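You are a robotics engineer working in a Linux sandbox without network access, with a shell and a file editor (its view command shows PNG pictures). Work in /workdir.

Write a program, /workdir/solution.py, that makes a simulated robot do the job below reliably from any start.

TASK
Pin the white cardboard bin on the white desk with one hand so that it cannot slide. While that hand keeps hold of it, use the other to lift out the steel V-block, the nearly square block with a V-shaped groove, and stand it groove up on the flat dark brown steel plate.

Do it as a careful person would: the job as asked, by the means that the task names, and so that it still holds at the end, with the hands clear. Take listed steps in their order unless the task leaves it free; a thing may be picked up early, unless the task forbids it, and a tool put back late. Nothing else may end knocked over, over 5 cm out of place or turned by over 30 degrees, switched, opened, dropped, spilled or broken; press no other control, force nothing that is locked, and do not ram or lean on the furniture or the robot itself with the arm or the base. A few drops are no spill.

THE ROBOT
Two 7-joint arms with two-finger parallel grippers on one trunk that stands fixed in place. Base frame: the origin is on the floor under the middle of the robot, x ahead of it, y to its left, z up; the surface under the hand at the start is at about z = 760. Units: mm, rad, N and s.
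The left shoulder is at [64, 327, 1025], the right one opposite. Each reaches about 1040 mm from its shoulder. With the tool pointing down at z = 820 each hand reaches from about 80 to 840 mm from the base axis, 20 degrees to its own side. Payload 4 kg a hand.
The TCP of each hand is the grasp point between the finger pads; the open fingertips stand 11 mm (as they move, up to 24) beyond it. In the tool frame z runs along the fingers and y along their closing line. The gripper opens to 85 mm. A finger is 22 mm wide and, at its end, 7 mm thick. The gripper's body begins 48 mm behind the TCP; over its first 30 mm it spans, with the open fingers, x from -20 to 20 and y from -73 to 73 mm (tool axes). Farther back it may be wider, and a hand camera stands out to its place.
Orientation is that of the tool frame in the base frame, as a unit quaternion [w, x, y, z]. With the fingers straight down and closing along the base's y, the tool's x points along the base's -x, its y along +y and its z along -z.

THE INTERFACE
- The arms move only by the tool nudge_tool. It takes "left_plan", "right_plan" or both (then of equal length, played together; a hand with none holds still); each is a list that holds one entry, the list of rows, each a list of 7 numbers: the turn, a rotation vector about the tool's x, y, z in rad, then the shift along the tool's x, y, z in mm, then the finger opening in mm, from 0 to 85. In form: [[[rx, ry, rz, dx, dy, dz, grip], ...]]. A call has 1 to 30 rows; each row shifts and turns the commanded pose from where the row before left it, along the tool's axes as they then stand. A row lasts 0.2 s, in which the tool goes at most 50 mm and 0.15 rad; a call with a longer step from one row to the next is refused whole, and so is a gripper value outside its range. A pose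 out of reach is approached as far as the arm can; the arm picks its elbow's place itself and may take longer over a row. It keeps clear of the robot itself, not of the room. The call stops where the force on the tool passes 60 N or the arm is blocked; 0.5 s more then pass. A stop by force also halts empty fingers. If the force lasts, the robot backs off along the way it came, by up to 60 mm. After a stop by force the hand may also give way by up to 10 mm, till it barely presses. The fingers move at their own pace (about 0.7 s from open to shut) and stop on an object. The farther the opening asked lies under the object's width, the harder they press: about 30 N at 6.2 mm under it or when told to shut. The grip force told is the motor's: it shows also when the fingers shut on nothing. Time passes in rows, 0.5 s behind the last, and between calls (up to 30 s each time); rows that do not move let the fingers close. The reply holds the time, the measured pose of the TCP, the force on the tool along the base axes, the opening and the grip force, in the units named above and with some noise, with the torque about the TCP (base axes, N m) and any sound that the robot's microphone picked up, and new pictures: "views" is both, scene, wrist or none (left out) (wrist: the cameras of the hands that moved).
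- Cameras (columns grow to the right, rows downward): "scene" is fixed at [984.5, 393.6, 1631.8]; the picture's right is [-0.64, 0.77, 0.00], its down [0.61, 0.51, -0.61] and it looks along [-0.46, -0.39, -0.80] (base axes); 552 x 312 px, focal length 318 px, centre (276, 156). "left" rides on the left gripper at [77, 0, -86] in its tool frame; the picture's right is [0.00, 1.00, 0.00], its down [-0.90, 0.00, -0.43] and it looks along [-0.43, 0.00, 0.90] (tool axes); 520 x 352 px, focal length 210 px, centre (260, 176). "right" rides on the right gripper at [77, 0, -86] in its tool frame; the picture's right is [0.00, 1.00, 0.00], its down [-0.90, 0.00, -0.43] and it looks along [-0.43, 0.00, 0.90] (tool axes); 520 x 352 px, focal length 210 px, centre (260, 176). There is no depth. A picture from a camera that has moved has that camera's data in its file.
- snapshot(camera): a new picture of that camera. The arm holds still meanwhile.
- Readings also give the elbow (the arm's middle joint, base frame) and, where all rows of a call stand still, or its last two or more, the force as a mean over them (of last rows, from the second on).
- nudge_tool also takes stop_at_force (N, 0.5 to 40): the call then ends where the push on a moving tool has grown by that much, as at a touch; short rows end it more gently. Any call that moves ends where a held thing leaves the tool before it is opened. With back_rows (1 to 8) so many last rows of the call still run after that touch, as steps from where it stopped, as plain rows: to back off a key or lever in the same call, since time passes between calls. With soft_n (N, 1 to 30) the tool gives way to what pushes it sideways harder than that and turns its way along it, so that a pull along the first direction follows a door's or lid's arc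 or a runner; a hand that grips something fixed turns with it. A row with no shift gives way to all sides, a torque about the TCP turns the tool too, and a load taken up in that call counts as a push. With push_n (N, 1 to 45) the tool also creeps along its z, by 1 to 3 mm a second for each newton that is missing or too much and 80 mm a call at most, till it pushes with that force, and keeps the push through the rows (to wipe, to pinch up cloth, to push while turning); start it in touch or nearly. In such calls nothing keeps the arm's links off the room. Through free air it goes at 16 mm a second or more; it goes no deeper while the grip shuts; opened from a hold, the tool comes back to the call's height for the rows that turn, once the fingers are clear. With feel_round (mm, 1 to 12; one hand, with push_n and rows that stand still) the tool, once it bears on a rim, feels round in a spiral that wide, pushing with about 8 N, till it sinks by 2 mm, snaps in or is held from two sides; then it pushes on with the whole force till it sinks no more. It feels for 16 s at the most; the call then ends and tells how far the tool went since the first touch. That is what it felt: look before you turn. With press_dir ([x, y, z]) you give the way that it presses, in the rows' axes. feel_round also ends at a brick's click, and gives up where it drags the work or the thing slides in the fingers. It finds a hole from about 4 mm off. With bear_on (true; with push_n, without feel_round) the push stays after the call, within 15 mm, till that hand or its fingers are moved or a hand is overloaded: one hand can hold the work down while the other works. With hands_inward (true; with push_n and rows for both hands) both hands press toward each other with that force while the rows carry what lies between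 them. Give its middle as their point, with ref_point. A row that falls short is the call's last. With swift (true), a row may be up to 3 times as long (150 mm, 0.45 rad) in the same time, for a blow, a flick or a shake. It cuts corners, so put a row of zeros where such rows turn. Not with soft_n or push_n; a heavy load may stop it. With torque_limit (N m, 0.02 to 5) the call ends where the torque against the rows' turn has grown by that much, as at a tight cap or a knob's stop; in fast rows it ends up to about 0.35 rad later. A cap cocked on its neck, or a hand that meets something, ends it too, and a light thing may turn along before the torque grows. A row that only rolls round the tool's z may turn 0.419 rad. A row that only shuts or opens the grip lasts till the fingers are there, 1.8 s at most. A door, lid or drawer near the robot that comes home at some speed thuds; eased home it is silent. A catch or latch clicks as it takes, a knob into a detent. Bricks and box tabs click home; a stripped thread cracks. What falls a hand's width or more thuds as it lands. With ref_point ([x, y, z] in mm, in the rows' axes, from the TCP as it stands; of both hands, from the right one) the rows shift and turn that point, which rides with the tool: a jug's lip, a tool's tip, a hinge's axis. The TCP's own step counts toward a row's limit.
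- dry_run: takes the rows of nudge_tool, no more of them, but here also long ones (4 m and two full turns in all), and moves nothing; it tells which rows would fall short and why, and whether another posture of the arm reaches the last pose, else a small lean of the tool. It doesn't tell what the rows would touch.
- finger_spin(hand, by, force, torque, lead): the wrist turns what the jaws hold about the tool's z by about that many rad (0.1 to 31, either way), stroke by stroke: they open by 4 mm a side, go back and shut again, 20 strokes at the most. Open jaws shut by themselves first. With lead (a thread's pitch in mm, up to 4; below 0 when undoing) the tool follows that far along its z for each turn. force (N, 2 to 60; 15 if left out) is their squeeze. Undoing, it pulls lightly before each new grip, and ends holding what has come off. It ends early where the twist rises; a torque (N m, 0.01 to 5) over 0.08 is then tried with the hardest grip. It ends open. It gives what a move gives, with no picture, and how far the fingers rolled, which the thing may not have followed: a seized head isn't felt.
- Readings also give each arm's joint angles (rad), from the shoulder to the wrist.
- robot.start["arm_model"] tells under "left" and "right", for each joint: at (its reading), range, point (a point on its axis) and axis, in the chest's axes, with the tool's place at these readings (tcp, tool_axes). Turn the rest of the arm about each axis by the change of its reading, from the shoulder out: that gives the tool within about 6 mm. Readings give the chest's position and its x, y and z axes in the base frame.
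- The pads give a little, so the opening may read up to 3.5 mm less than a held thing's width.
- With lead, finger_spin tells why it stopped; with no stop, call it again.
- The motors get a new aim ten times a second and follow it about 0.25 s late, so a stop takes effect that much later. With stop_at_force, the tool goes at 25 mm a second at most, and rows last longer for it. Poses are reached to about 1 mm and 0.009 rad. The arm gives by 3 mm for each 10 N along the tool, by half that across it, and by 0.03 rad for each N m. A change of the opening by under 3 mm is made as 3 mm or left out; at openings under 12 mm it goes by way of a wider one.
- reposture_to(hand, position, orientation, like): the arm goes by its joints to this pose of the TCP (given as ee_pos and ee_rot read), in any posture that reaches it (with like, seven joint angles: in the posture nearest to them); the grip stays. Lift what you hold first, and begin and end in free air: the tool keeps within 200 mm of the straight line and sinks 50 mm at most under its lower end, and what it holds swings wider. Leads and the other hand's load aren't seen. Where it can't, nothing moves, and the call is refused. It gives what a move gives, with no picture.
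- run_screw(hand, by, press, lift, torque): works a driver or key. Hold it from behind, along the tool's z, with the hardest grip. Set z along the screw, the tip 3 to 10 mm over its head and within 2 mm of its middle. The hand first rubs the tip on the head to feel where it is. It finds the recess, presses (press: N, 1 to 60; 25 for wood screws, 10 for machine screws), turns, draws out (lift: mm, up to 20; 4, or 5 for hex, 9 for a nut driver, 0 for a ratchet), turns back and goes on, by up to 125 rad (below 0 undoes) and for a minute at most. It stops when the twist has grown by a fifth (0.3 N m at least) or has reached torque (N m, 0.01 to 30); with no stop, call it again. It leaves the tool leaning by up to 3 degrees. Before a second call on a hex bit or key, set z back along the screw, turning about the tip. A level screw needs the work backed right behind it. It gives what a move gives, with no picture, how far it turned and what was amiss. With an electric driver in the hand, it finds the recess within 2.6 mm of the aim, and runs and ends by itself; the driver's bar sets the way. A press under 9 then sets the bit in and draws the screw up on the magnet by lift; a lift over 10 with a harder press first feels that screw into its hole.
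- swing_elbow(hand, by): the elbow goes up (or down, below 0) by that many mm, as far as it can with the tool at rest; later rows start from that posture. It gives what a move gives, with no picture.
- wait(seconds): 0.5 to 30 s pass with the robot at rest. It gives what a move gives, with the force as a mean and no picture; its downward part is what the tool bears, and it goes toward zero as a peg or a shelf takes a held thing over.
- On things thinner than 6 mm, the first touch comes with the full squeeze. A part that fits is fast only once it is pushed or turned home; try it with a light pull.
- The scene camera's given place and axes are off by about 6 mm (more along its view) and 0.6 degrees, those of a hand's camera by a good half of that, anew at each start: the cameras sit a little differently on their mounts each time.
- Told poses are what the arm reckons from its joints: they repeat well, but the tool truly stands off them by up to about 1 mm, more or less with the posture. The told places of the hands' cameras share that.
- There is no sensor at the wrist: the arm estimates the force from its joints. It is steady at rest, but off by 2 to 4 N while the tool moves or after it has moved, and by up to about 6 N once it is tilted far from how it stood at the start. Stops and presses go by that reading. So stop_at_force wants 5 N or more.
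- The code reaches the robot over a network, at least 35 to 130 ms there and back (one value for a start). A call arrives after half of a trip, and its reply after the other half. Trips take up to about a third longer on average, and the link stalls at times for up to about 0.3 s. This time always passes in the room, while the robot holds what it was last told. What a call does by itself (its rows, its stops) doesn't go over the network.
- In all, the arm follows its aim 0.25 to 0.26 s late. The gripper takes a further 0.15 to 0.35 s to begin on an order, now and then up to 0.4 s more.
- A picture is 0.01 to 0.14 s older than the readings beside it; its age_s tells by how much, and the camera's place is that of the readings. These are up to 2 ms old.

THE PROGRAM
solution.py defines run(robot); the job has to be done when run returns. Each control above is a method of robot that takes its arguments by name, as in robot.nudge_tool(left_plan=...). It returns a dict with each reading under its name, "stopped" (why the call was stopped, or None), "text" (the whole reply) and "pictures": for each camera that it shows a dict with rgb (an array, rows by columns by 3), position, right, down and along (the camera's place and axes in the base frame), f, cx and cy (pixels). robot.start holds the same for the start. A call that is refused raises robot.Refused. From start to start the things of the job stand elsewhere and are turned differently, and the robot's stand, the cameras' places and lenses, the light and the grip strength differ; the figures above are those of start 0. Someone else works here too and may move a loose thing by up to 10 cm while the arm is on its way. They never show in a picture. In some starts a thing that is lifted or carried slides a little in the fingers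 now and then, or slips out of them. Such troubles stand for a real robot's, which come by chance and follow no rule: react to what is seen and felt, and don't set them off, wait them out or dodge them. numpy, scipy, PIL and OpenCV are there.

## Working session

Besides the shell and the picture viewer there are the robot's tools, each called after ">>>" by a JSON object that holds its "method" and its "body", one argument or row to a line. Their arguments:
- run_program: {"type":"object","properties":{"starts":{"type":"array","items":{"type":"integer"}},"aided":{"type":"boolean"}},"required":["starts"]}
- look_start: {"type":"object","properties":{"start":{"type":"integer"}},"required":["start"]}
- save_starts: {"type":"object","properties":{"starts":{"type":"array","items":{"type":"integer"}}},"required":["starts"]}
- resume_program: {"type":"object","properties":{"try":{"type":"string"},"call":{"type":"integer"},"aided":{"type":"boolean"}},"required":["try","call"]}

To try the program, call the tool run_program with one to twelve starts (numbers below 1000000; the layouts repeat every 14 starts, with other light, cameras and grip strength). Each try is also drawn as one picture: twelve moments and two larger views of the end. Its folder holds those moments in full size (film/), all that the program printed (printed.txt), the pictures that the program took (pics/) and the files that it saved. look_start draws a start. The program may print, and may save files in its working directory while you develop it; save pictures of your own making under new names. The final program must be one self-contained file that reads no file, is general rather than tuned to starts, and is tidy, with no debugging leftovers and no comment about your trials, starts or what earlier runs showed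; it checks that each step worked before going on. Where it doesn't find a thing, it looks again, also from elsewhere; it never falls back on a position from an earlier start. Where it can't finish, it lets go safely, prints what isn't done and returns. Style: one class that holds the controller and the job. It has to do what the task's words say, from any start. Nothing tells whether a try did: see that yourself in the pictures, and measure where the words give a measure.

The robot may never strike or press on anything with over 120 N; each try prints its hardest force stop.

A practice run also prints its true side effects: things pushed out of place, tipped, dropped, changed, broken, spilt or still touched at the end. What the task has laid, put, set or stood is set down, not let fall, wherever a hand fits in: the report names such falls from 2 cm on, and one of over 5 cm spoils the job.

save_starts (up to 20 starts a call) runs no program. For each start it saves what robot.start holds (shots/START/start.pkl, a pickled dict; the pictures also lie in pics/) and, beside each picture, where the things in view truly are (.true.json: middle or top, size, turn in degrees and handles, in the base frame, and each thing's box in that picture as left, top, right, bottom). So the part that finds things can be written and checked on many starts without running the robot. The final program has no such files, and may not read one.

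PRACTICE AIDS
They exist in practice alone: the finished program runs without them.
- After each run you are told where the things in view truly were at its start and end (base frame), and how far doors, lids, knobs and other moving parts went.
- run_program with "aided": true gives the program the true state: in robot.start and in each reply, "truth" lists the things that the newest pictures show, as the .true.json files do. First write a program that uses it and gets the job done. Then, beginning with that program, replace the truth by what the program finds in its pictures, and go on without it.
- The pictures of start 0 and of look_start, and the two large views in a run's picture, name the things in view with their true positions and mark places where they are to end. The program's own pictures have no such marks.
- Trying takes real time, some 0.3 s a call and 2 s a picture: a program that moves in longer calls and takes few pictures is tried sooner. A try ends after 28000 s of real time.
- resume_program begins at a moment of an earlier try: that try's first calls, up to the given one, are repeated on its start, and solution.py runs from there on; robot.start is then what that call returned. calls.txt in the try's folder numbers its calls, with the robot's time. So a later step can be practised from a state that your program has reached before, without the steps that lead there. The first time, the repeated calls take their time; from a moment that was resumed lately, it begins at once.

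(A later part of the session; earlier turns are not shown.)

```bash
cd /workdir; cat src/f_job.py; cat dev/wrap.py dev/drops.py dev/build.sh dev/l.sh
```

```text
# ---------------------------------------------------------------- the controller and the job

class Job:
    """Drives both arms. A step that goes wrong raises RuntimeError, and the job is begun afresh."""

    def __init__(self, robot):
        self.robot = robot
        self.state = robot.start
        self.grip = dict.fromkeys(SIDE, FULL_OPENING)
        self.swivel = dict.fromkeys(SIDE)
        self.camera_error = dict.fromkeys(SIDE, np.zeros(3))
        self.scene = Scene(None, None, None)
        self.block = None
        self.pinner = None
        self.failed = []

    def run(self):
        trouble = None
        for _ in range(5):
            try:
                self.get_ready()
                self.survey()
                self.pin_bin(self.choose_plan())
                self.move_block(OTHER[self.pinner])
                print("The V-block stands groove up on the plate.")
                return
            except (RuntimeError, self.robot.Refused) as error:
                trouble = error
                print(f"Letting go, because {trouble}.")
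            finally:
                self.let_go()
        print(f"Not done: the V-block has not been stood groove up on the plate, because {trouble}.")

    # Readings and pictures.

    def frame(self, hand):
        axes = Rotation.from_quat(np.roll(self.state[f"{hand}_ee_rot"], -1)).as_matrix()
        return np.array(self.state[f"{hand}_ee_pos"]), axes

    def pose(self, hand):
        tcp, axes = self.frame(hand)
        return np.r_[tcp, np.arctan2(axes[0, 1], -axes[1, 1]), np.arctan2(axes[2, 0], -axes[2, 2])]

    def joints(self, hand):
        return np.array(self.state[f"{hand}_joint angles"])

    def opening(self, hand):
        return self.state[f"{hand}_opening"]

    def other_arm(self, hand):
        return arm_balls(OTHER[hand], self.joints(OTHER[hand]))

    def holds_block(self, hand):
        return self.grip[hand] == 0 and self.opening(hand) > 30

    def view(self, camera, picture=None):
        """A camera's picture, a new one unless given, with the robot itself masked out."""
        picture = picture or self.robot.snapshot(camera=camera)["pictures"][camera]
        cube, solids = grid(*[[-1, 1]] * 3), []
        for hand in SIDE:
            tcp, axes = self.frame(hand)
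            middles, halves = gripper_boxes(self.opening(hand))
            corners = middles[:, None] + halves[:, None] * cube
            solids += list(tcp + np.vstack([corners, corners * [1, -1, 1]]) @ axes.T)
            if hand != camera:
                limbs = arm_balls(hand, self.joints(hand))[:, None] + 0.8 * BALL_RADII[:, None, None] * cube
                solids += list(limbs[len(HAND_BALLS) - 3:])
        shift = -self.frame(camera)[1] @ self.camera_error[camera] if camera in SIDE else 0.0
        return make_view(picture, shift, solids)

    # Motions.

    def play(self, hand, steps, **options):
        """Runs steps (turn and shift) with the present grip; True if nothing stopped them."""
        rows = np.c_[steps, np.full(len(steps), self.grip[hand])].tolist()
        for first in range(0, len(rows), 30):
            self.state = self.robot.nudge_tool(**{f"{hand}_plan": [rows[first:first + 30]]}, **options)
            if self.state["stopped"]:
                return False
        return True

    def move(self, hand, corners, stride=35.0, **options):
        """Moves through one or more poses, stride mm a row; True if nothing stopped the hand."""
        corners = np.vstack([self.pose(hand), corners])
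        turn = corners[1, 3] - corners[0, 3]
        corners[1:, 3] += wrap(turn) - turn
        (tcp, axes), steps = self.frame(hand), []
        for start, end, length in zip(corners, corners[1:], path_length(corners)):
            for pose in np.linspace(start, end, int(length / stride) + 2)[1:]:
                turn = Rotation.from_matrix(axes.T @ tool_axes(pose)).as_rotvec()
                turn *= min(1, 0.149 / (norm(turn) + 1e-9))
                steps.append(np.r_[turn, (pose[:3] - tcp) @ axes])
                tcp, axes = pose[:3], axes @ Rotation.from_rotvec(turn).as_matrix()
        return self.play(hand, steps, **options)

    def set_grip(self, hand, opening):
        opening = min(opening, FULL_OPENING)
        if opening != self.grip[hand]:
            self.grip[hand] = opening
            self.play(hand, np.zeros((1, 6)))

    def path_to(self, hand, end, loaded=False):
        return find_path(self.scene, hand, self.joints(hand), self.pose(hand), end, self.other_arm(hand), loaded)

    def travel(self, hand, *ends):
        """Takes the empty hand through free air to the first of the poses that it has a path to."""
        for end in ends:
            if norm(self.pose(hand)[:3] - end[:3]) < 3 and norm(wrap(self.pose(hand)[3:] - end[3:])) < 0.03:
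                return
            path = self.path_to(hand, end)
            if path is not None:
                if not self.move(hand, path):
                    raise RuntimeError(f"the {hand} arm was stopped on its way")
                return
        raise RuntimeError(f"the {hand} arm has no clear path")

    def rise(self, hand):
        """Lifts the hand straight up, out of the bin if it is in there."""
        pose = self.pose(hand)
        if pose[2] < HOVER_Z - 5:
            self.move(hand, at_height(pose, min(hover_poses(self.scene, pose)[2], HOVER_Z)), 15)

    def take_posture(self, hand, pose, swivel):
        turn = np.roll(Rotation.from_matrix(tool_axes(pose)).as_quat(), 1)
        self.state = self.robot.reposture_to(hand=hand, position=pose[:3].tolist(), orientation=turn.tolist(),
                                             like=arm_posture(hand, pose, swivel).tolist())
        if self.state["stopped"]:
            raise RuntimeError(f"the {hand} arm was stopped on its way")
        self.swivel[hand] = swivel

    def rest(self, hand, swivel, other_arm=None):
        """Parks the hand out of the other arm's way, with the elbow at the given swivel."""
        pose = rest_pose(hand, other_arm)
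        self.travel(hand, pose)
        if np.abs(wrap(arm_posture(hand, pose, swivel) - self.joints(hand))).max() > 0.1:
            self.take_posture(hand, pose, swivel)

    def settle_elbow(self, hand):
        """Brings an elbow that is meant to be swung out back to its height, which paths let drift."""
        joints = arm_posture(hand, self.pose(hand), self.swivel[hand])
        lack = arm_chain(hand, joints)[0][3, 2] - self.state[f"{hand}_elbow"][2]
        if self.swivel[hand] == SWIVELS[1] and abs(lack) > 12:
            self.state = self.robot.swing_elbow(hand=hand, by=float(lack))

    def look_at(self, hand, spot, height, views=()):
        """A view of a spot on the desk from above, from another side than the given views."""
        self.travel(hand, *look_poses(hand, self.swivel[hand], self.pose(hand), np.r_[spot[:2], DESK_Z],
                                      height, self.other_arm(hand), views))
        return self.view(hand)

    # Finding the things.

    def get_ready(self):
        """Raises both hands over the desk, and calibrates their cameras on their own finger pads."""
        def in_tool_frame(hand):
            (tcp, axes), view = self.frame(hand), make_view(self.robot.snapshot(camera=hand)["pictures"][hand])
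            return view._replace(origin=(view.origin - tcp) @ axes, axes=axes.T @ view.axes)

        for hand in SIDE:
            if self.swivel[hand] is None:
                views = [in_tool_frame(hand)]
                self.take_posture(hand, rest_pose(hand), SWIVELS[1])
                views.append(in_tool_frame(hand))
                offsets = grid(*[np.arange(-10.5, 11, 1.5)] * 3, [0])
                fit = best_fit(views, pads_model(self.opening(hand)), offsets, np.array([1.5, 1.5, 1.5, 0]))
                self.camera_error[hand] = fit.place[:3]
            self.rest(hand, SWIVELS[1])

    def find(self, thing, overview):
        """Looks at the likeliest spots in turn; returns the thing's place, the hand and its view."""
        spots, views = grid(np.arange(250, 1101, 18), np.arange(-540, 541, 18), [DESK_Z]), []
        for elsewhere in grid([750, 450], [0, 300, -300]):
            rough = locate(thing, overview + views, spots, 18)
            spot = rough.place if rough and rough.share > 0.2 else elsewhere
            hand = "left" if spot[1] > 0 else "right"
            self.travel(OTHER[hand], rest_pose(OTHER[hand]))
            for _ in range(2):
                views.append(self.look_at(hand, spot, 380, views))
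                fit = locate(thing, views[-1:], spots_around(spot, 120, 10), 10)
                if fit and fit.share > thing.least_share:
                    return fit.place[[0, 1, 3]], hand, views[-1]
            spots = spots[norm(spots[:, :2] - spot[:2]) > 80]
        raise RuntimeError(f"the {thing.name} was not found")

    def find_block(self, hand, spot, reach, views):
        """Adds views of a spot till the block is clearly seen within reach of it; None if it isn't."""
        while True:
            block = len(views) > 1 and locate_block(views, self.scene, spots_around(spot, reach, 5))
            if block or len(views) > 4:
                return block
            views.append(self.look_at(hand, spot, 270, views))

    def survey(self):
        """Finds plate, bin and block, and measures what else lies in the bin."""
        overview = [self.view(camera) for camera in ("scene", *SIDE)]
        plate = self.find(PLATE, overview)[0]
        place, hand, first = self.find(BIN, overview)
        views = [first]
        for _ in range(3):
            views.append(self.look_at(hand, place, 310, views[1:]))
        self.scene = Scene(relocate(BIN, views, place, 9).place[[0, 1, 3]], plate, None)
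        block = self.find_block(hand, place, 185, views)
        for spot in ([self.block.centre] if self.block else []) + [plate, (plate + place) / 2]:
            if block is None:
                hand = "left" if spot[1] > 0 else "right"
                self.travel(OTHER[hand], rest_pose(OTHER[hand]))
                block = self.find_block(hand, spot, 185, [])
        if block is None:
            raise RuntimeError("the V-block was not found")
        self.block = block
        self.scene = self.scene._replace(parts=measure_parts(views, self.scene.bin, block))

    def choose_plan(self):
        for plan in rank_plans(self.scene, self.block):
            if is_workable(self.scene, self.block, plan):
                return plan
        raise RuntimeError("the hands can't reach bin, block and plate together")

    # Pinning the bin.

    def pin_bin(self, plan):
        """Pinches the rim of a wall and presses the bin down on the desk."""
        hand = OTHER[plan.picker]
        self.rest(hand, plan.pin_swivel)
        self.rest(plan.picker, SWIVELS[1], pinning_arm(plan))
        self.pinner = hand
        self.travel(hand, at_height(plan.pin, HOVER_Z))
        self.settle_elbow(hand)
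        if relocate(BIN, [self.view(hand)], self.scene.bin, 3).share < 0.2:
            raise RuntimeError("the bin is no longer where it was")
        self.set_grip(hand, PIN_OPENING)
        if not self.move(hand, plan.pin, stop_at_force=TOUCH_FORCE):
            raise RuntimeError("the hand met something on its way to the bin's rim")
        self.set_grip(hand, 0)
        self.play(hand, np.zeros((4, 6)), push_n=PIN_FORCE, bear_on=True,
                  press_dir=(-self.frame(hand)[1][2]).tolist())
        self.check_pin()

    def check_pin(self):
        if not 1 < self.opening(self.pinner) < 12:
            raise RuntimeError("the bin's wall is not between the fingers")

    # Moving the block.

    def move_block(self, hand):
        """Moves the block, as often as it takes, till it has been set down on the plate and stands there."""
        for _ in range(20):
            transfers = all_transfers(self.scene, self.block, hand, self.other_arm(hand), self.failed,
                                      self.swivel[hand])
            if not transfers:
                raise RuntimeError("the V-block is out of the free hand's reach")
            transfer = transfers[0]
            set_down, grasp = False, self.aim(hand, transfer)
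            if grasp is None or not self.take_hold(hand, grasp, transfer.opening):
                self.failed.append(transfer)
            elif transfer.kind == "drag":
                self.drag(hand, transfer)
            elif transfer.kind == "slide":
                self.slide(hand, transfer)
            else:
                set_down = self.carry(hand, transfer)
            self.release(hand)
            self.follow_block(hand)
            if set_down and stands_on_plate(self.scene, self.block):
                return
        raise RuntimeError("the V-block could not be brought to the plate")

    def aim(self, hand, transfer):
        """Goes above the block; returns the grasp as corrected from there, or None if the block is gone."""
        if transfer.swivel != self.swivel[hand]:
            self.rest(hand, transfer.swivel, self.other_arm(hand))
        self.travel(hand, hover_poses(self.scene, transfer.grasp))
        self.settle_elbow(hand)
        seen = confirm_block([self.view(hand)], self.block)
        if seen is None:
            return None
        turn, offset = seen.axes @ self.block.axes.T, transfer.grasp[:3] - self.block.centre
        self.block = seen
        return np.r_[seen.centre + turn @ offset, transfer.grasp[3:] + [np.arctan2(turn[1, 0], turn[0, 0]), 0]]

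    def take_hold(self, hand, grasp, opening):
        """Grips the block or, with no opening, sets the fingertips on it; True if it is felt there."""
        self.check_pin()
        self.set_grip(hand, opening)
        if not self.move(hand, [at_height(grasp, self.pose(hand)[2]), at_height(grasp, grasp[2] + 45)], 15):
            return False
        if opening == 0:
            touched = not self.move(hand, at_height(grasp, grasp[2] - 20), 3, stop_at_force=TOUCH_FORCE)
            return touched and self.pose(hand)[2] < grasp[2] + 6
        self.move(hand, grasp, stop_at_force=TOUCH_FORCE)
        if self.pose(hand)[2] > grasp[2] + 6:
            return False
        self.set_grip(hand, 0)
        return self.holds_block(hand) and self.opening(hand) < opening - FINGER_PLAY + 4

    def shift_block(self, hand, corners, stride, **options):
        """Moves the hand and keeps track of the block in it; True if nothing stopped the hand."""
        start = self.pose(hand)
        free = self.move(hand, corners, stride, **options)
        self.block = carried(self.block, start, self.pose(hand))
        if not free:
            self.play(hand, np.zeros((3, 6)))
        return free

    def drag(self, hand, transfer):
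        """Presses on the block's top and draws it to where the fingers fit beside it."""
        corners = np.tile(self.pose(hand), (5, 1))
        corners[-1, :2] += transfer.release[:2] - transfer.grasp[:2]
        self.shift_block(hand, corners, 4, push_n=DRAG_FORCE, press_dir=(-self.frame(hand)[1][2]).tolist())
        self.failed.append(transfer)

    def slide(self, hand, transfer):
        """Slides the block over its support, then turns it there."""
        corners = np.tile(self.pose(hand), (4, 1))
        corners[:3, 2] += 1
        corners[1:, :2] = transfer.release[:2]
        corners[2:, 3] += wrap(transfer.release[3] - corners[0, 3])
        if not self.shift_block(hand, corners, 8):
            self.failed.append(transfer)

    def carry(self, hand, transfer):
        """Lifts the block, carries it over and sets it down; False if it didn't get there."""
        if not (self.shift_block(hand, hover_poses(self.scene, self.pose(hand)), 15) and self.holds_block(hand)):
            return False
        path = self.path_to(hand, hover_poses(self.scene, transfer.release), True)
        if path is None:
            self.failed.append(transfer)
            return False
        if not (self.shift_block(hand, path, 25) and self.holds_block(hand)):
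            return False
        if inside(self.scene.plate, PLATE_HALF, transfer.release[:3]):
            if relocate(PLATE, [self.view(hand)], self.scene.plate, 6).share < 0.3:
                self.shift_block(hand, path[::-1], 25)
                raise RuntimeError("the plate is no longer where it was")
        return self.set_down(hand, transfer.release)

    def set_down(self, hand, pose):
        """Lowers the block to a pose, and on till it is felt to rest; True if it is still held then."""
        below = at_height(pose, pose[2] - 10)
        return not self.shift_block(hand, below, 3, stop_at_force=TOUCH_FORCE) and self.holds_block(hand)

    def release(self, hand):
        """Opens the hand, once what it holds is resting, and lifts it clear."""
        if self.holds_block(hand) and foot_of(self.block)[2] > PLATE_Z + 25:
            self.set_down(hand, at_height(self.pose(hand), DESK_Z + 30))
        if self.holds_block(hand) or hand == self.pinner:
            self.set_grip(hand, max(PIN_OPENING, self.opening(hand) + FINGER_PLAY))
        self.rise(hand)
        self.set_grip(hand, FULL_OPENING)

    def follow_block(self, hand):
        """Finds the block near where it was last known, and measures the bin or plate under it anew."""
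        views = [self.view(hand)]
        block = self.find_block(hand, self.block.centre, 130, views)
        if block is None:
            raise RuntimeError("the V-block was lost from sight")
        self.block = block
        for thing in (BIN, PLATE):
            place = getattr(self.scene, thing.name)
            if inside(place, thing.half, block.centre):
                fit = relocate(thing, views, place, 21)
                if fit.share < thing.least_share:
                    raise RuntimeError(f"the {thing.name} is no longer where it was")
                self.scene = self.scene._replace(**{thing.name: fit.place[[0, 1, 3]]})

    def let_go(self):
        """Frees the block and then the bin, and parks both hands."""
        for hand in sorted(SIDE, key=lambda each: each == self.pinner):
            try:
                self.release(hand)
                self.travel(hand, rest_pose(hand, self.other_arm(hand)))
            except (RuntimeError, self.robot.Refused) as error:
                print(f"The {hand} hand stays where it is, because {error}.")
        self.pinner = None


def run(robot):
    Job(robot).run()

# ======== development wrapper: logs steps, pictures and truth; the job itself never sees the truth
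import builtins,pickle,time,traceback,functools
_LOG=open('log.txt','w');_PICS=[];_T={};_TAG=['start'];_J=[None]
np.set_printoptions(precision=1,suppress=True,linewidth=200)
def log(*a): builtins.print('%5.0f'%_J[0].state['time_s'],*a,file=_LOG,flush=True)
def print(*a): builtins.print(*a);log('PRINT',*a)
def P(p): return np.r_[p[:3],np.degrees(p[3:])].round().astype(int).tolist()
class Spy:
    def __init__(s,r): s.r=r;s.start=r.start;s.Refused=r.Refused
    def __getattr__(s,n):
        def call(**k):
            r=getattr(s.r,n)(**k);st=r if 'left_ee_pos' in r else _J[0].state
            for t in r.get('truth',[]) if r['pictures'] else []:
                m=t['name'];o=_T.get(m)
                if m in('lot bin','vee block','steel plate'):
                    if o and (norm(np.subtract(o['centre'],t['centre']))>1.5 or abs(o['yaw']-t['yaw'])>1): log('  ~',m,o['centre'],o['yaw'],'->',t['centre'],t['yaw'],t['tilt'])
                    _T[m]=t
            for c,p in r['pictures'].items():
                _PICS.append(dict(p,cam=c,tag=_TAG[-1],T=dict(_T),truth=r.get('truth'),err=_J[0].camera_error.get(c),scene=tuple(_J[0].scene),block=_J[0].block and tuple(_J[0].block),state={k:v for k,v in st.items() if k not in('pictures','text','truth')}))
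            if r['stopped']: log('  STOP',_TAG[-1],r['stopped'].replace('the force on the tool changed by as much as was asked','touch').split('; the commanded')[0],[r[h+'_ee_pos'] for h in SIDE if h+'_plan' in k])
            if r.get('heard'): log('  HEARD',r['heard'])
            r.pop('truth',None);return r
        return call
def berr(b):
    t=_T.get('vee block')
    if not b: return b
    up=b.axes[2].round(2).tolist();yaw=np.degrees(np.arctan2(b.axes[1,0],b.axes[0,0]))
    return f'{b.centre} up {up}'+(f' err {b.centre-t["centre"]} {wrap(yaw-t["yaw"],180):.0f} true tilt {t["tilt"]}' if t else '')
def perr(p,n): t=_T.get(n);return np.r_[p[:2]-t['centre'][:2],wrap(np.degrees(p[2])-t['yaw'],360 if n=='lot bin' else 180)] if t else p
def spy(owner,name,after=None,tag=False):
    f=getattr(Job,name) if owner else globals()[name]
    def g(*a,**k):
        if tag: _TAG.append(name)
        try: r=f(*a,**k)
        finally:
            if tag: _TAG.pop()
        if after:
            x=after(r,*a)
            if x is not None: log(name,*x)
        return r
    setattr(Job,name,g) if owner else globals().__setitem__(name,g)
def hs(s,h): return P(s.pose(h)),'F',s.state[h+'_ft_force'],'open',s.opening(h),'otherF',s.state[OTHER[h]+'_ft_force']
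def miss(r,s,h,c,*a):
    e=s.pose(h)-np.atleast_2d(c)[-1];e[3]=wrap(e[3])
    if r and (norm(e[:3])>3.5 or norm(e[3:])>.035): return 'MISS',_TAG[-1],h,P(e)
spy(1,'get_ready',lambda r,s:s.camera_error.values(),1)
spy(1,'survey',lambda r,s:(perr(s.scene.bin,'lot bin'),perr(s.scene.plate,'steel plate'),berr(s.block),len(s.scene.parts)),1)
spy(1,'choose_plan',lambda p,s:(round(p.cost,1),p.picker,P(p.pin),p.pin_swivel))
spy(1,'pin_bin',lambda r,s,p:hs(s,s.pinner),1)
spy(1,'take_hold',lambda r,s,h,*t:(r,*hs(s,h)),1);spy(1,'aim',None,1);spy(1,'drag',lambda r,s,h,t:hs(s,h),1)
spy(1,'carry',lambda r,s,h,t:(r,*hs(s,h)),1)
spy(1,'slide',lambda r,s,h,t:hs(s,h),1)
spy(1,'follow_block',lambda r,s,*a:(berr(s.block),),1)
spy(1,'let_go',None,1);spy(1,'release',None,1);spy(1,'move',miss)
spy(0,'all_transfers',lambda T,*a:None if len(a)<5 else ['%s%.0f'%(t.kind,t.cost) for t in T]+[(t.swivel,P(t.grasp),P(t.release),round(t.opening)) for t in T[:1]])
spy(0,'is_workable',lambda r,sc,b,p:None if r else ('NO',round(p.cost,1)))
spy(0,'find_path',lambda r,sc,h,q,a,b,*x:('NONE',h,P(a),P(b)) if r is None else None)
for _n in 'locate','relocate': spy(0,_n,lambda f,t,v,*a:(t.name,len(v),f and '%.0f/%.2f'%f[1:]))
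_F=[]
spy(0,'fit_block',lambda r,*a:_F.append('%.0f/%.2f'%r[0][1:]))
def _fl(r,v,*a): x=(len(v),*_F,berr(r));_F.clear();return x
for _n in 'locate_block','confirm_block': spy(0,_n,_fl)
def run(robot):
    j=_J[0]=Job(Spy(robot));t=time.process_time()
    try: j.run();_TAG.append('end');j.view('scene')
    except Exception: print('EXC',traceback.format_exc())
    log('cpu',round(time.process_time()-t))
    pickle.dump(_PICS,open('pics.pkl','wb'))

# ======== practice only: lets the block fall on purpose, to test the recovery
_shift=Job.shift_block;_DROPS=[3];_RNG=[]
def _dropping(s,h,corners,stride,**k):
    if not _RNG: _RNG.append(np.random.default_rng(int(abs(s.robot.start['pictures']['scene']['position'][0])*100)))
    if stride!=25 or not _DROPS[0]: return _shift(s,h,corners,stride,**k)
    _DROPS[0]-=1;X=trace(corners[None],30)[0];L=np.r_[0,np.cumsum(path_length(X))];r=_RNG[0]
    X=X[L<=(r.uniform(0,170) if r.random()<.7 else r.uniform(0,L[-1]))][::-4][::-1].copy()
    if r.random()<.5: X[-1,4]+=.5 if X[-1,4]<.3 else -.4;X[-1,2]+=8
    if _shift(s,h,X,25):
        start=s.pose(h);s.set_grip(h,62);s.set_grip(h,0);log('TEST DROP',P(start))
    return False
Job.shift_block=_dropping
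#!/bin/bash
cd /workdir
cat src/[a-f]_*.py "$@" > solution.py && python -c "import ast;ast.parse(open('solution.py').read())"
#!/bin/bash
# brief log
for r in "$@"; do echo "== $r"; grep -v "locate plate\|locate bin\|get_ready\|follow_block" /workdir/runs/$r/log.txt | sed 's/ otherF.*//; s/stopped in row//; s/ true tilt/ T/' | cut -c1-170; done
```

```bash
cd /workdir; sed -n 60,105p src/c_plan.py; dev/l.sh 017_start104 017_start105 017_start106; cat dev/env.py
```

```text
            ahead, _, up = upright @ rot_z(heading)
            if abs(line[2]) < 0.5:
                grips.append((heading, 2 * half + 40 * abs(line[2]), way, np.arctan(ahead / up)))
    return grips


def overhang(scene, points):
    """How far points lie outside the part of the desk that bin and plate span."""
    corners = np.vstack([to_world(scene.bin, rectangle(BIN_HALF, 0)), to_world(scene.plate, rectangle(PLATE_HALF, 0))])
    sides = ConvexHull(corners[:, :2]).equations
    return (points[..., :2] @ sides[:, :2].T + sides[:, 2]).max(-1)


def free_spots(scene, block):
    """The block's own spot and roomy ones that it can be slid to in a straight line."""
    spots = block.centre + grid(*[np.arange(-150, 151, 10)] * 2, [0])
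    ways = np.linspace(block.centre, spots, 24, axis=1)
    room = np.minimum(cKDTree(obstacle_points(scene)[:, :2]).query(ways[..., :2])[0],
                      np.abs(box_distance(to_local(scene.plate, ways)[..., :2], PLATE_HALF)))
    passable = room.min(1) >= np.minimum(BLOCK_RADIUS + 3, room[:, 0] - 2)
    enough = min(BLOCK_RADIUS + 8, room[0, 0] + 8)
    room = np.minimum(room[:, -1], 30 - overhang(scene, spots)) * passable
    room[norm(spots - block.centre) < 25] = 0
    chosen = [block.centre]
    while len(chosen) < 7 and room.max() > enough:
        chosen.append(spots[room.argmax()])
        room[norm(spots - chosen[-1]) < 35] = 0
    return np.array(chosen)


def pose_costs(scene, hand, swivel, poses, opening, load, pins):
    """The cost of each working pose of the picking hand beside each pinning arm."""
    flat = poses.reshape(-1, 5)
    hovers = hover_poses(scene, flat)
    low, high = arm_posture(hand, flat, swivel), arm_posture(hand, hovers, swivel)
    own = 2 * np.maximum(strain(hand, flat, low, load), strain(hand, hovers, high, load)) + flat[:, 4] ** 2 / 2
    fit = own < 100
    own[fit] += 4 * shortfall(hand_gaps(flat[fit], opening, obstacle_points(scene)), 14, 3)
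    fit = own < 100
    costs = np.full((len(flat), len(pins)), np.inf, np.float32)
    gaps = np.minimum(arm_gaps(arm_balls(hand, low[fit]), pins), arm_gaps(arm_balls(hand, high[fit]), pins))
    costs[fit] = own[fit, None] + 4 * shortfall(gaps, 90, 15)
    return costs.reshape(poses.shape[:-1] + (len(pins),))


def tilted(costs, angle):
== 017_start104
   42 locate_block 4 375/0.55 -88/0.20 -18/0.28 95/0.39 [885.9 178.3 781. ] up [0.0, 0.0, 1.0] err [-0.1  3.3  0. ] -0 T 0
   42 survey [0.3 3.2 0.4] [1.1 0.7 0.1] [885.9 178.3 781. ] up [0.0, 0.0, 1.0] err [-0.1  3.3  0. ] -0 T 0 470
   42 choose_plan 12.6 right [670, 201, 852, 11, 30] 1.45
   84 pin_bin [670, 200, 852, 11, 30] F [-2.1, 1.0, 9.2] open 3.5
   84 all_transfers slide14 lift7 (1.45, [881, 175, 793, 35, 55], [830, 135, 793, 30, 55], 59)
   93 confirm_block 1 132/0.70 [885.9 175.5 781. ] up [0.0, 0.0, 1.0] err [-0.1 -0.5  0. ] 0 T 0
  100 take_hold True [880, 172, 792, 35, 55] F [0.5, 2.7, 0.6] open 44.1
  103 slide [832, 136, 792, 30, 55] F [-0.8, 1.2, 1.2] open 44.1
  108   ~ vee block [886.0, 176.0, 781.0] 35.0 -> [838.0, 139.0, 781.0] 30.0 0
  111 locate_block 2 192/0.56 12/0.40 33/0.37 60/0.42 [837.5 139.6 781. ] up [0.0, 0.0, 1.0] err [-0.5 -0.4  0. ] 0 T 0
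  111 all_transfers lift7 (1.45, [832, 137, 790, 30, 50], [783, -160, 793, -30, 50], 59)
  119 confirm_block 1 128/0.70 [837.9 139.5 781. ] up [0.0, 0.0, 1.0] err [-0.1 -0.5  0. ] 0 T 0
  127 take_hold True [832, 136, 790, 30, 50] F [-1.3, 1.6, 1.1] open 44.1
  129   STOP carry  5 (right hand): the arm was blocked [[816.3, 118.5, 812.7]]
  132   STOP carry  3 (right hand): the arm was blocked [[812.9, 117.9, 797.8]]
  134 carry False [813, 118, 798, 29, 28] F [-1.0, 1.3, -3.0] open 44.1
  138 move MISS release right [-2, -2, -50, 0, 0]
  139   ~ vee block [838.0, 140.0, 781.0] 30.0 -> [813.0, 119.0, 781.0] 29.0 0
  146 locate_block 2 158/0.52 5/0.46 40/0.40 52/0.41 [813.  118.7 781. ] up [0.0, 0.0, 1.0] err [-0.  -0.3  0. ] -0 T 0
  146 all_transfers lift7 (1.45, [808, 116, 791, 29, 45], [783, -161, 794, -30, 45], 59)
  153 confirm_block 1 126/0.69 [812.5 118.9 781. ] up [0.0, 0.0, 1.0] err [-0.5 -0.1  0. ] 1 T 0
  161 take_hold True [807, 116, 790, 30, 45] F [-0.8, -0.1, 0.6] open 44.1
  167   HEARD thud
  170 TEST DROP [868, -72, 902, 15, 42]
  170 carry False [868, -71, 902, 16, 43] F [-1.8, 1.9, 1.0] open 0.0
  172   ~ vee block [813.0, 119.0, 781.0] 29.0 -> [888.0, -65.0, 781.0] 20.0 8
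  175 locate_block 2 74/0.40 7/0.34 14/0.39 37/0.38 None
  182 locate_block 3 108/0.40 -19/0.20 -24/0.27 17/0.32 None
  189 locate_block 4 120/0.38 -43/0.16 -59/0.24 28/0.33 None
  198 locate_block 5 124/0.37 -84/0.13 -54/0.26 22/0.32 None
  198 PRINT Letting go, because the V-block was lost from sight.
  240 locate_block 4 6/0.30 -93/0.20 -59/0.24 -67/0.23 None
  254 locate_block 5 -103/0.25 -118/0.03 -107/0.21 -95/0.23 None
  277 locate_block 2 62/0.38 0/0.00 0/0.00 28/0.36 None
  286 locate_block 3 82/0.37 0/0.00 0/0.00 0/0.00 None
  297 locate_block 4 95/0.36 -34/0.12 -44/0.14 33/0.33 None
  310 locate_block 5 111/0.36 -68/0.14 -68/0.25 35/0.33 None
  330 locate_block 2 18/0.35 16/0.36 11/0.42 11/0.63 None
  338 locate_block 3 12/0.63 16/0.34 12/0.63 12/0.64 None
  350 locate_block 4 19/0.32 8/0.31 -15/0.22 1/0.30 None
  363 locate_block 5 49/0.34 -58/0.24 -10/0.29 18/0.32 None
  382 locate_block 2 86/0.41 14/0.56 18/0.51 8/0.31 None
  389 locate_block 3 108/0.39 -12/0.25 -21/0.23 23/0.33 None
  400 locate_block 4 81/0.35 -16/0.23 -18/0.25 12/0.31 None
  414 locate_block 5 103/0.35 -64/0.12 -61/0.20 21/0.32 None
  414 PRINT Letting go, because the V-block was not found.
  454 locate_block 4 -4/0.30 -85/0.20 -65/0.24 -64/0.23 None
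  468 locate_block 5 -110/0.24 -120/0.04 -102/0.23 -83/0.24 None
  492 locate_block 2 45/0.36 0/0.00 0/0.00 34/0.37 None
  500 locate_block 3 66/0.36 0/0.00 0/0.00 0/0.00 None
  511 locate_block 4 86/0.36 -39/0.15 -39/0.16 27/0.33 None
  524 locate_block 5 105/0.35 -70/0.13 -67/0.25 36/0.33 None
  542 locate_block 2 22/0.36 12/0.34 9/0.40 9/0.39 None
  551 locate_block 3 5/0.35 7/0.32 9/0.32 4/0.33 None
  562 locate_block 4 12/0.31 4/0.31 -13/0.23 4/0.31 None
  575 locate_block 5 38/0.33 -49/0.13 -13/0.29 15/0.32 None
  594 locate_block 2 82/0.40 13/0.42 13/0.44 42/0.38 None
  602 locate_block 3 64/0.35 11/0.39 17/0.46 22/0.33 None
  613 locate_block 4 91/0.36 -33/0.13 -26/0.24 40/0.34 None
  626 locate_block 5 115/0.36 -76/0.12 -50/0.16 43/0.33 None
  626 PRINT Letting go, because the V-block was not found.
  666 locate_block 4 -13/0.29 -102/0.18 -56/0.24 -90/0.20 None
  679 locate_block 5 -122/0.24 -116/0.03 -106/0.21 -113/0.22 None
  702 locate_block 2 49/0.37 0/0.00 0/0.00 35/0.37 None
  710 locate_block 3 36/0.33 0/0.00 0/0.00 7/0.31 None
  721 locate_block 4 78/0.35 -33/0.07 -39/0.17 22/0.32 None
  734 locate_block 5 88/0.35 -68/0.14 -61/0.25 25/0.32 None
  753 locate_block 2 14/0.35 11/0.34 8/0.51 6/0.37 None
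  761 locate_block 3 18/0.32 13/0.32 -5/0.26 12/0.32 None
  771 locate_block 4 -8/0.29 14/0.32 -9/0.28 -6/0.29 None
  786 locate_block 5 22/0.32 -53/0.25 -9/0.29 -3/0.30 None
  804 locate_block 2 83/0.40 10/0.44 15/0.49 9/0.40 None
  812 locate_block 3 112/0.40 -19/0.22 -33/0.20 29/0.34 None
  823 locate_block 4 117/0.37 -22/0.21 -26/0.23 43/0.34 None
  836 locate_block 5 130/0.36 -57/0.17 -68/0.14 43/0.33 None
  836 PRINT Letting go, because the V-block was not found.
  877 locate_block 4 -13/0.29 -95/0.19 -52/0.24 -83/0.21 None
  891 locate_block 5 -122/0.24 -129/0.04 -103/0.22 -92/0.24 None
  914 locate_block 2 84/0.41 0/0.00 0/0.00 38/0.38 None
  922 locate_block 3 91/0.38 0/0.00 0/0.00 30/0.34 None
  932 locate_block 4 107/0.37 -42/0.09 -45/0.14 42/0.34 None
  946 locate_block 5 132/0.37 -69/0.13 -75/0.24 51/0.34 None
  965 locate_block 2 8/0.32 13/0.35 8/0.39 7/0.32 None
  975 locate_block 3 7/0.46 5/0.35 10/0.33 9/0.56 None
  986 locate_block 4 15/0.32 6/0.31 -11/0.28 12/0.32 None
 1001 locate_block 5 30/0.32 -41/0.14 -16/0.28 9/0.31 None
 1020 locate_block 2 93/0.41 12/0.42 16/0.46 47/0.39 None
 1028 locate_block 3 81/0.36 11/0.40 24/0.48 28/0.33 None
 1040 locate_block 4 108/0.37 -30/0.15 -40/0.21 44/0.34 None
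 1054 locate_block 5 119/0.36 -61/0.19 -55/0.15 36/0.33 None
 1054 PRINT Letting go, because the V-block was not found.
 1071 PRINT Not done: the V-block has not been stood groove up on the plate, because the V-block was not found.
 1071 cpu 676
== 017_start105
   46 locate_block 4 385/0.54 -77/0.23 77/0.36 60/0.35 [872.3 -11.2 781. ] up [0.0, 0.0, 1.0] err [1.3 0.8 0. ] 0 T 0
   46 survey [ 1.1  0.9 -0.2] [-2.1  0.8 -0.2] [872.3 -11.2 781. ] up [0.0, 0.0, 1.0] err [1.3 0.8 0. ] 0 T 0 525
   46 choose_plan 14.5 left [857, -114, 825, 44, 30] 1.45
   87 pin_bin [857, -114, 824, 44, 30] F [-2.5, -3.6, 7.8] open 3.6
   87 all_transfers lift14 (1.45, [867, -9, 790, -23, 50], [730, -266, 793, -30, 50], 65)
   94 confirm_block 1 117/0.67 [871.3 -11.2 781. ] up [0.0, 0.0, 1.0] err [0.3 0.8 0. ] 0 T 0
  101 take_hold True [866, -9, 790, -23, 50] F [-1.6, 1.6, 0.0] open 50.0
  101   STOP carry  6 (left hand): the held thing left the tool [[865.8, -9.1, 867.8]]
  104 carry False [866, -9, 868, -23, 50] F [-2.0, 0.1, 0.1] open 0.0
  111 locate_block 2 178/0.55 10/0.36 24/0.44 58/0.43 [871.4 -12.1 781. ] up [0.0, 0.0, 1.0] err [ 0.4 -0.1  0. ] 1 T 0
  111 all_transfers lift14 (1.45, [866, -10, 790, -21, 50], [730, -266, 793, -30, 50], 65)
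  120 confirm_block 1 119/0.68 [871.2 -11.7 781. ] up [0.0, 0.0, 1.0] err [0.2 0.3 0. ] -0 T 0
  128 take_hold True [866, -9, 789, -22, 50] F [-1.9, 0.7, 0.0] open 50.0
  141 TEST DROP [703, -177, 850, -43, 27]
  141 carry False [703, -177, 851, -43, 27] F [-0.6, 0.3, -0.5] open 0.0
  142 move MISS release left [0, 0, -34, 0, 0]
  143   ~ vee block [871.0, -12.0, 781.0] -111.0 -> [683.0, -161.0, 778.0] -132.0 0
  150 locate_block 2 165/0.54 -6/0.29 0/0.30 70/0.46 [ 683.5 -160.9  778. ] up [0.0, 0.0, 1.0] err [0.5 0.1 0. ] 0 T 0
  150 all_transfers lift10 (1.45, [678, -156, 785, -42, 60], [729, -266, 791, -30, 60], 65)
  159 confirm_block 1 96/0.57 [ 683.1 -161.1  778. ] up [0.0, 0.0, 1.0] err [ 0.1 -0.1  0. ] -0 T 0
  166 take_hold True [678, -157, 786, -42, 60] F [-3.0, 0.4, 0.0] open 50.0
  174 TEST DROP [683, -223, 822, -35, 61]
  174 carry False [683, -224, 822, -35, 61] F [0.3, 0.6, -0.5] open 0.0
  177   ~ vee block [683.0, -161.0, 778.0] -132.0 -> [690.0, -229.0, 784.0] -122.0 0
  180 locate_block 2 190/0.54 7/0.49 7/0.31 32/0.36 [ 691.  -228.9  784. ] up [0.0, 0.0, 1.0] err [1.  0.1 0. ] -0 T 0
  180 all_transfers lift10 (1.45, [685, -225, 790, -32, 65], [735, -309, 790, -30, 65], 65)
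  190 confirm_block 1 95/0.59 [ 690.2 -229.2  784. ] up [0.0, 0.0, 1.0] err [ 0.2 -0.2  0. ] -0 T 0
  197 take_hold True [684, -225, 790, -32, 65] F [-1.5, -0.1, -0.7] open 50.0
  197   STOP carry  4 (left hand): the held thing left the tool [[684.2, -224.7, 836.1]]
  199 carry False [684, -225, 836, -32, 65] F [-2.3, 1.0, -1.0] open 0.0
  202   ~ vee block [690.0, -229.0, 784.0] -122.0 -> [701.0, -233.0, 784.0] -116.0 0
  205 locate_block 2 208/0.57 11/0.32 2/0.30 48/0.39 [ 700.9 -233.5  784. ] up [0.0, 0.0, 1.0] err [-0.1 -0.5  0. ] 0 T 0
  205 all_transfers lift10 (1.45, [694, -230, 790, -26, 65], [735, -309, 790, -30, 65], 65)
  215 confirm_block 1 113/0.64 [ 700.7 -233.3  784. ] up [0.0, 0.0, 1.0] err [-0.3 -0.3  0. ] -0 T 0
  222 take_hold True [694, -229, 790, -26, 65] F [-1.8, 0.7, -0.1] open 50.0
  223   STOP carry  7 (left hand): the held thing left the tool [[697.7, -246.5, 839.3]]
  227 carry False [698, -246, 840, -26, 42] F [-1.6, -1.2, -0.1] open 0.0
  230   ~ vee block [701.0, -233.0, 784.0] -116.0 -> [669.0, -238.0, 782.0] -79.0 9
  236 locate_block 2 88/0.45 0/0.30 35/0.40 17/0.35 [ 666.2 -238.   778. ] up [0.0, 0.0, 1.0] err [-2.8  0.  -4. ] 0 T 9
  236 all_transfers lift11 (1.45, [665, -231, 785, -79, 60], [731, -266, 791, -30, 60], 59)
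  246 confirm_block 1 65/0.49 [ 666.3 -238.5  778. ] up [0.0, 0.0, 1.0] err [-2.7 -0.5 -4. ] 0 T 9
  252 take_hold True [666, -231, 787, -78, 60] F [0.3, 0.6, 2.1] open 44.1
  254 find_path NONE left [665, -231, 829, -78, 60] [731, -266, 836, -30, 60]
  254 carry False [665, -231, 829, -78, 60] F [-0.9, -2.6, -6.2] open 44.1
  254   STOP release  17 (left hand): touch [[664.8, -232.4, 786.7]]
  265   ~ vee block [669.0, -238.0, 782.0] -79.0 -> [665.0, -241.0, 781.0] -79.0 8
  268 locate_block 2 44/0.36 -0/-0.00 20/0.34 21/0.34 None
  273 locate_block 3 30/0.33 -53/-0.00 -8/0.29 -31/0.26 None
  280 locate_block 4 20/0.31 -78/0.00 -49/0.25 -46/0.26 None
  293 locate_block 5 -13/0.29 -144/0.00 -82/0.23 -96/0.23 None
  293 PRINT Letting go, because the V-block was lost from sight.
  355 locate_block 4 -158/0.19 -37/0.05 -42/0.25 -62/0.24 None
  368 locate_block 5 -193/0.18 -150/0.05 -107/0.20 -80/0.22 None
  388 locate_block 2 105/0.45 1/0.33 1/0.39 59/0.43 None
  396 locate_block 3 107/0.40 -4/0.28 3/0.32 12/0.37 None
  407 locate_block 4 103/0.37 -4/0.28 4/0.32 12/0.37 None
  421 locate_block 5 107/0.35 -33/0.14 -36/0.17 -19/0.29 None
  439 locate_block 2 44/0.36 6/0.32 21/0.40 -9/0.28 None
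  447 locate_block 3 68/0.36 6/0.32 22/0.41 -18/0.27 None
  458 locate_block 4 131/0.39 -4/0.29 56/0.45 7/0.31 None
  471 locate_block 5 128/0.38 -32/0.24 18/0.33 -6/0.29 None
  489 locate_block 2 4/0.39 2/0.33 6/0.43 23/0.35 None
  498 locate_block 3 0/0.00 0/0.00 0/0.00 0/0.00 None
  510 locate_block 4 -99/0.11 -63/-0.00 -53/0.18 -70/0.02 None
  522 locate_block 5 -120/0.00 -71/0.00 -69/0.00 -88/0.00 None
  522 PRINT Letting go, because the V-block was not found.
  564 locate_block 4 -132/0.22 -64/0.11 -36/0.26 -24/0.28 None
  578 locate_block 5 -194/0.19 -177/0.06 -85/0.22 -54/0.26 None
  599 locate_block 2 96/0.43 1/0.45 1/0.37 59/0.43 None
  606 locate_block 3 100/0.39 -3/0.29 3/0.32 15/0.40 None
  616 locate_block 4 103/0.37 -3/0.29 3/0.32 15/0.40 None
  630 locate_block 5 111/0.36 -12/0.27 -35/0.17 -15/0.29 None
  649 locate_block 2 39/0.35 8/0.33 25/0.42 -19/0.26 None
  657 locate_block 3 78/0.37 12/0.35 24/0.41 19/0.33 None
  668 locate_block 4 107/0.37 -8/0.28 -6/0.27 21/0.32 None
  684 locate_block 5 144/0.38 -31/0.25 2/0.30 26/0.32 None
  705 locate_block 2 0/0.00 2/0.32 18/0.34 0/0.33 None
  713 locate_block 3 -31/0.20 -20/0.20 -12/0.24 -9/0.26 None
  723 locate_block 4 -25/0.21 -20/0.20 -12/0.24 -17/0.23 None
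  737 locate_block 5 -111/0.04 -69/0.05 -64/0.07 -64/0.10 None
  737 PRINT Letting go, because the V-block was not found.
  778 locate_block 4 -127/0.21 -84/0.06 -29/0.27 -39/0.26 None
  793 locate_block 5 -164/0.20 -163/0.06 -78/0.23 -73/0.23 None
  815 locate_block 2 96/0.43 0/0.30 -1/0.21 55/0.42 None
  824 locate_block 3 104/0.39 -6/0.27 4/0.32 6/0.31 None
  834 locate_block 4 103/0.37 -6/0.27 4/0.32 0/0.30 None
  848 locate_block 5 103/0.35 -34/0.14 -39/0.16 -14/0.29 None
  866 locate_block 2 24/0.33 8/0.34 23/0.41 -16/0.27 None
  874 locate_block 3 95/0.39 9/0.34 23/0.41 24/0.33 None
  884 locate_block 4 115/0.38 -13/0.20 -3/0.29 25/0.33 None
  898 locate_block 5 150/0.38 -46/0.23 8/0.31 23/0.32 None
  917 locate_block 2 0/0.58 1/0.31 0/0.00 0/0.00 None
  925 locate_block 3 -38/0.18 -31/0.15 -9/0.26 -15/0.24 None
  937 locate_block 4 -38/0.18 -31/0.16 -9/0.26 -22/0.22 None
  952 locate_block 5 -107/0.05 -56/0.03 -59/0.09 -62/0.09 None
  952 PRINT Letting go, because the V-block was not found.
  994 locate_block 4 -133/0.20 -92/0.05 -34/0.26 -28/0.27 None
 1007 locate_block 5 -171/0.20 -143/0.05 -88/0.22 -80/0.22 None
 1030 locate_block 2 101/0.44 1/0.50 1/0.48 54/0.42 None
 1038 locate_block 3 112/0.40 -2/0.29 4/0.32 14/0.39 None
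 1049 locate_block 4 117/0.38 -2/0.29 4/0.32 14/0.39 None
 1063 locate_block 5 119/0.36 -24/0.18 -23/0.20 -8/0.29 None
 1081 locate_block 2 32/0.34 10/0.34 27/0.43 -6/0.29 None
 1090 locate_block 3 79/0.37 10/0.34 27/0.43 -12/0.28 None
 1100 locate_block 4 125/0.39 14/0.34 51/0.44 -3/0.30 None
 1114 locate_block 5 121/0.38 -24/0.26 5/0.31 -17/0.28 None
 1131 locate_block 2 -3/0.26 -4/0.27 -3/0.24 9/0.32 None
 1139 locate_block 3 0/0.00 0/0.00 0/0.00 0/0.00 None
 1150 locate_block 4 -86/0.12 -60/-0.00 -52/0.16 -62/0.13 None
 1164 locate_block 5 -246/0.10 -84/0.00 -89/-0.00 -114/0.20 None
 1164 PRINT Letting go, because the V-block was not found.
 1181 PRINT Not done: the V-block has not been stood groove up on the plate, because the V-block was not found.
 1181 cpu 690
== 017_start106
   41 locate_block 4 341/0.53 -20/0.28 41/0.34 109/0.41 [831.4 161.7 781. ] up [0.0, 0.0, 1.0] err [ 0.4 -1.3  0. ] -0 T 0
   41 survey [ 0.4 -0.2  0.3] [ 0.1  0.8 -0.2] [831.4 161.7 781. ] up [0.0, 0.0, 1.0] err [ 0.4 -1.3  0. ] -0 T 0 468
   41 choose_plan 7.8 left [653, 147, 842, 80, 30] 0.2
   41 PRINT Letting go, because it found no way there; nothing moved.
   84 locate_block 4 350/0.53 -18/0.28 32/0.33 119/0.42 [831.7 161.6 781. ] up [0.0, 0.0, 1.0] err [ 0.7 -1.4  0. ] 0 T 0
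   84 survey [ 0.8 -0.   0.3] [ 0.3  0.9 -0.2] [831.7 161.6 781. ] up [0.0, 0.0, 1.0] err [ 0.7 -1.4  0. ] 0 T 0 453
   84 choose_plan 7.7 left [654, 147, 842, 80, 30] 0.2
  124 pin_bin [652, 147, 841, 80, 30] F [-4.8, -3.5, 7.8] open 3.6
  124 all_transfers lift7 (1.45, [830, 168, 789, -76, 55], [678, -124, 792, 0, 55], 59)
  133 confirm_block 1 110/0.64 [830.5 163.5 781. ] up [0.0, 0.0, 1.0] err [-0.5  0.5  0. ] 0 T 0
  141 take_hold True [829, 170, 789, -76, 55] F [0.8, 0.2, 1.1] open 44.0
  146   HEARD thud
  149 TEST DROP [801, 197, 919, -70, 28]
  149 carry False [801, 196, 919, -70, 28] F [-0.6, -3.7, 1.6] open 0.0
  151   ~ vee block [831.0, 163.0, 781.0] -76.0 -> [795.0, 199.0, 781.0] -72.0 0
  154 locate_block 2 214/0.61 -4/0.29 18/0.35 81/0.49 [794.7 199.2 781. ] up [0.0, 0.0, 1.0] err [-0.3  0.2  0. ] 1 T 0
  154 all_transfers slide13 lift8 (1.45, [793, 203, 796, -71, 30], [784, 253, 796, -75, 30], 59)
  166 confirm_block 1 113/0.66 [795.1 199.  781. ] up [0.0, 0.0, 1.0] err [0.1 0.  0. ] -0 T 0
  174 take_hold True [794, 203, 798, -73, 30] F [0.5, -0.7, 5.0] open 44.0
  177 slide [783, 251, 798, -75, 30] F [0.2, -6.0, 6.1] open 44.0
  183   ~ vee block [795.0, 199.0, 781.0] -72.0 -> [783.0, 247.0, 781.0] -75.0 0
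  186 locate_block 2 224/0.62 -22/0.22 41/0.39 83/0.48 [783.3 247.2 781. ] up [0.0, 0.0, 1.0] err [0.3 0.2 0. ] -0 T 0
  186 all_transfers lift8 (1.45, [782, 253, 791, -75, 45], [629, -101, 794, 0, 45], 59)
  194 confirm_block 1 117/0.67 [782.9 247.6 781. ] up [0.0, 0.0, 1.0] err [-1.1  0.6  0. ] 0 T 0
  201 take_hold True [783, 254, 791, -75, 45] F [1.8, -1.8, 4.4] open 44.0
  210 TEST DROP [653, 250, 924, -58, 13]
  210 carry False [653, 250, 924, -58, 13] F [1.1, -0.8, 1.6] open 0.0
  211   ~ vee block [784.0, 247.0, 781.0] -75.0 -> [637.0, 266.0, 778.0] -47.0 0
  214 locate_block 2 160/0.53 -16/0.14 33/0.37 44/0.40 [637.  265.7 778. ] up [0.0, 0.0, 1.0] err [-0.  -0.3  0. ] -0 T 0
  214 all_transfers slide13 lift10 (1.45, [631, 270, 789, -36, 60], [631, 269, 789, -30, 60], 65)
  214 find_path NONE left [637, 356, 918, -60, 28] [631, 270, 910, -36, 60]
  214 PRINT Letting go, because the left arm has no clear path.
  263 locate_block 4 53/0.34 -72/0.03 -73/0.22 19/0.32 None
  277 locate_block 5 -0/0.30 -72/0.03 -75/0.23 -17/0.28 None
  296 locate_block 2 214/0.59 5/0.50 26/0.36 74/0.46 [637.7 266.4 778. ] up [0.0, 0.0, 1.0] err [0.7 0.4 0. ] 1 T 0
  296 survey [ 1.  -0.3 -0. ] [0.5 0.2 0. ] [637.7 266.4 778. ] up [0.0, 0.0, 1.0] err [0.7 0.4 0. ] 1 T 0 445
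  296 choose_plan 10.8 left [656, 147, 842, 80, 30] 0.2
  333 pin_bin [655, 148, 841, 80, 30] F [-4.5, -4.5, 8.0] open 3.6
  333 all_transfers lift9 (1.45, [633, 271, 785, -46, 60], [678, -125, 791, 0, 60], 59)
  340 confirm_block 1 96/0.59 [636.6 266.3 778. ] up [0.0, 0.0, 1.0] err [-0.4  0.3  0. ] 0 T 0
  347 take_hold True [632, 272, 785, -47, 60] F [1.4, -1.6, 3.1] open 44.0
  353   HEARD thud, thud, thud
  356 TEST DROP [547, 194, 947, -37, 48]
  356 carry False [547, 194, 947, -37, 48] F [0.2, -0.6, 0.0] open 0.0
  357   ~ vee block [637.0, 266.0, 778.0] -47.0 -> [463.0, 102.0, 18.0] -37.0 0
  360 locate_block 2 12/0.61 10/0.61 10/0.64 1/0.31 None
  366 locate_block 3 -31/0.14 -15/0.23 -16/0.19 -34/0.16 None
  374 locate_block 4 -135/0.03 -62/0.14 -67/0.10 -74/0.20 None
  382 locate_block 5 -100/0.08 -69/0.10 -62/0.14 -82/0.11 None
  382 PRINT Letting go, because the V-block was lost from sight.
  429 locate_block 4 -93/0.07 -34/-0.01 -55/0.24 -49/0.25 None
  442 locate_block 5 -186/0.18 -77/0.04 -106/0.20 -39/0.26 None
  462 locate_block 2 0/0.00 0/0.00 7/0.33 0/0.00 None
  471 locate_block 3 1/0.35 1/0.35 1/0.58 0/0.77 None
  484 locate_block 4 1/0.35 1/0.35 1/0.58 0/0.77 None
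  498 locate_block 5 -22/0.04 -16/0.08 -17/0.20 -28/0.16 None
  521 locate_block 2 0/0.00 0/0.00 0/0.30 0/0.00 None
  530 locate_block 3 -36/0.00 -26/0.00 -36/0.19 -33/0.17 None
  541 locate_block 4 -36/0.00 -26/0.00 -22/0.00 -33/-0.00 None
  556 locate_block 5 -71/0.00 -38/0.00 -46/0.00 -60/-0.00 None
  580 locate_block 2 12/0.69 11/0.54 12/0.69 12/0.69 None
  588 locate_block 3 -14/0.24 -7/0.23 -4/0.28 -2/0.30 None
  599 locate_block 4 -14/0.24 -7/0.23 -1/0.29 -3/0.28 None
  612 locate_block 5 -14/0.24 -7/0.23 -1/0.29 -3/0.28 None
  612 PRINT Letting go, because the V-block was not found.
  653 locate_block 4 -140/0.20 -65/0.02 -60/0.23 -38/0.26 None
  666 locate_block 5 -157/0.10 -65/0.02 -76/0.23 -53/0.25 None
  685 locate_block 2 7/0.69 26/0.40 19/0.37 12/0.35 None
  694 locate_block 3 7/0.69 7/0.67 7/0.68 7/0.69 None
  706 locate_block 4 7/0.69 7/0.67 7/0.68 7/0.69 None
  721 locate_block 5 7/0.69 6/0.39 7/0.68 7/0.69 None
  746 locate_block 2 0/0.00 0/0.00 1/0.31 -6/0.27 None
  754 locate_block 3 -56/0.13 -28/0.00 -29/0.21 -25/0.19 None
  765 locate_block 4 -46/0.00 -30/0.00 -28/0.00 -45/0.00 None
  780 locate_block 5 -76/0.00 -42/-0.00 -49/0.00 -61/0.00 None
  806 locate_block 2 8/0.73 6/0.43 3/0.36 8/0.73 None
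  814 locate_block 3 -16/0.22 -5/0.25 -1/0.29 7/0.31 None
  826 locate_block 4 -16/0.22 -5/0.25 -1/0.29 -5/0.27 None
  840 locate_block 5 -16/0.22 -5/0.25 2/0.32 -5/0.27 None
  840 PRINT Letting go, because the V-block was not found.
  858 PRINT Not done: the V-block has not been stood groove up on the plate, because the V-block was not found.
  858 cpu 457
import os;os.environ["OMP_NUM_THREADS"]=os.environ["OPENBLAS_NUM_THREADS"]="1"
import sys,time;sys.path.insert(0,'/workdir/dev')
from data import *
for _f in 'a_head b_kin c_plan d_see e_find'.split(): exec(compile(open(f'/workdir/src/{_f}.py').read(),_f,'exec'))
np.set_printoptions(precision=1,suppress=True,linewidth=200)
def P(p): return np.r_[p[:3],np.degrees(p[3:])].round().astype(int).tolist()
def tool(p,h=None):
    h=h or p['cam'];q=p['state'][h+'_ee_rot'];return np.array(p['state'][h+'_ee_pos']),Rotation.from_quat([*q[1:],q[0]]).as_matrix()
def calib(ps):
    vs=[]
    for p in ps:
        t,R=tool(p);v=make_view(p);vs.append(v._replace(origin=(v.origin-t)@R,axes=R.T@v.axes))
    r=np.arange(-10.5,11,1.5)
    return best_fit(vs,pads_model(85.2),grid(r,r,r,[0]),np.array([1.5,1.5,1.5,0]))
@functools.lru_cache(None)
def offset(run,h): return calib([p for p in pics('start home','hand',run) if p['cam']==h]).place[:3]
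CUBE=grid(*[[-1,1]]*3)
def solids(p):
    out=[]
    for h in SIDE:
        t,R=tool(p,h);m,hf=gripper_boxes(p['state'][h+'_opening']);c=m[:,None]+hf[:,None]*CUBE
        out+=list(np.vstack([c,c*[1,-1,1]])@R.T+t)
        if h!=p['cam']: out+=list((arm_balls(h,np.array(p['state'][h+'_joint angles']))[:,None]+BALL_RADII[:,None,None]*CUBE*.8)[11:])
    return out
def V(p,cal=True):
    return make_view(p,-tool(p)[1]@offset(p['run'],p['cam']) if cal and p['cam']!='scene' else 0.,solids(p))
def draw(v,rgb,model,place,k=2,col=(0,255,0)):
    im=cv2.resize(rgb,None,fx=k,fy=k,interpolation=cv2.INTER_CUBIC) if rgb.shape[0]<400 else rgb
    R=rot_z(place[3]);X=model[:,:3]@R.T+place[:3];u,d=project(v,X);ray=(X-v.origin)@R
    vis=((ray*model[:,6:9]).sum(1)<-.1*d)*1+((ray*model[:,9:12]).sum(1)<-.1*d)>=model[:,12]
    for a in u[vis]: cv2.circle(im,tuple(((a+.5)*k-.5).round().astype(int).tolist()),1,col,-1)
    return im
```

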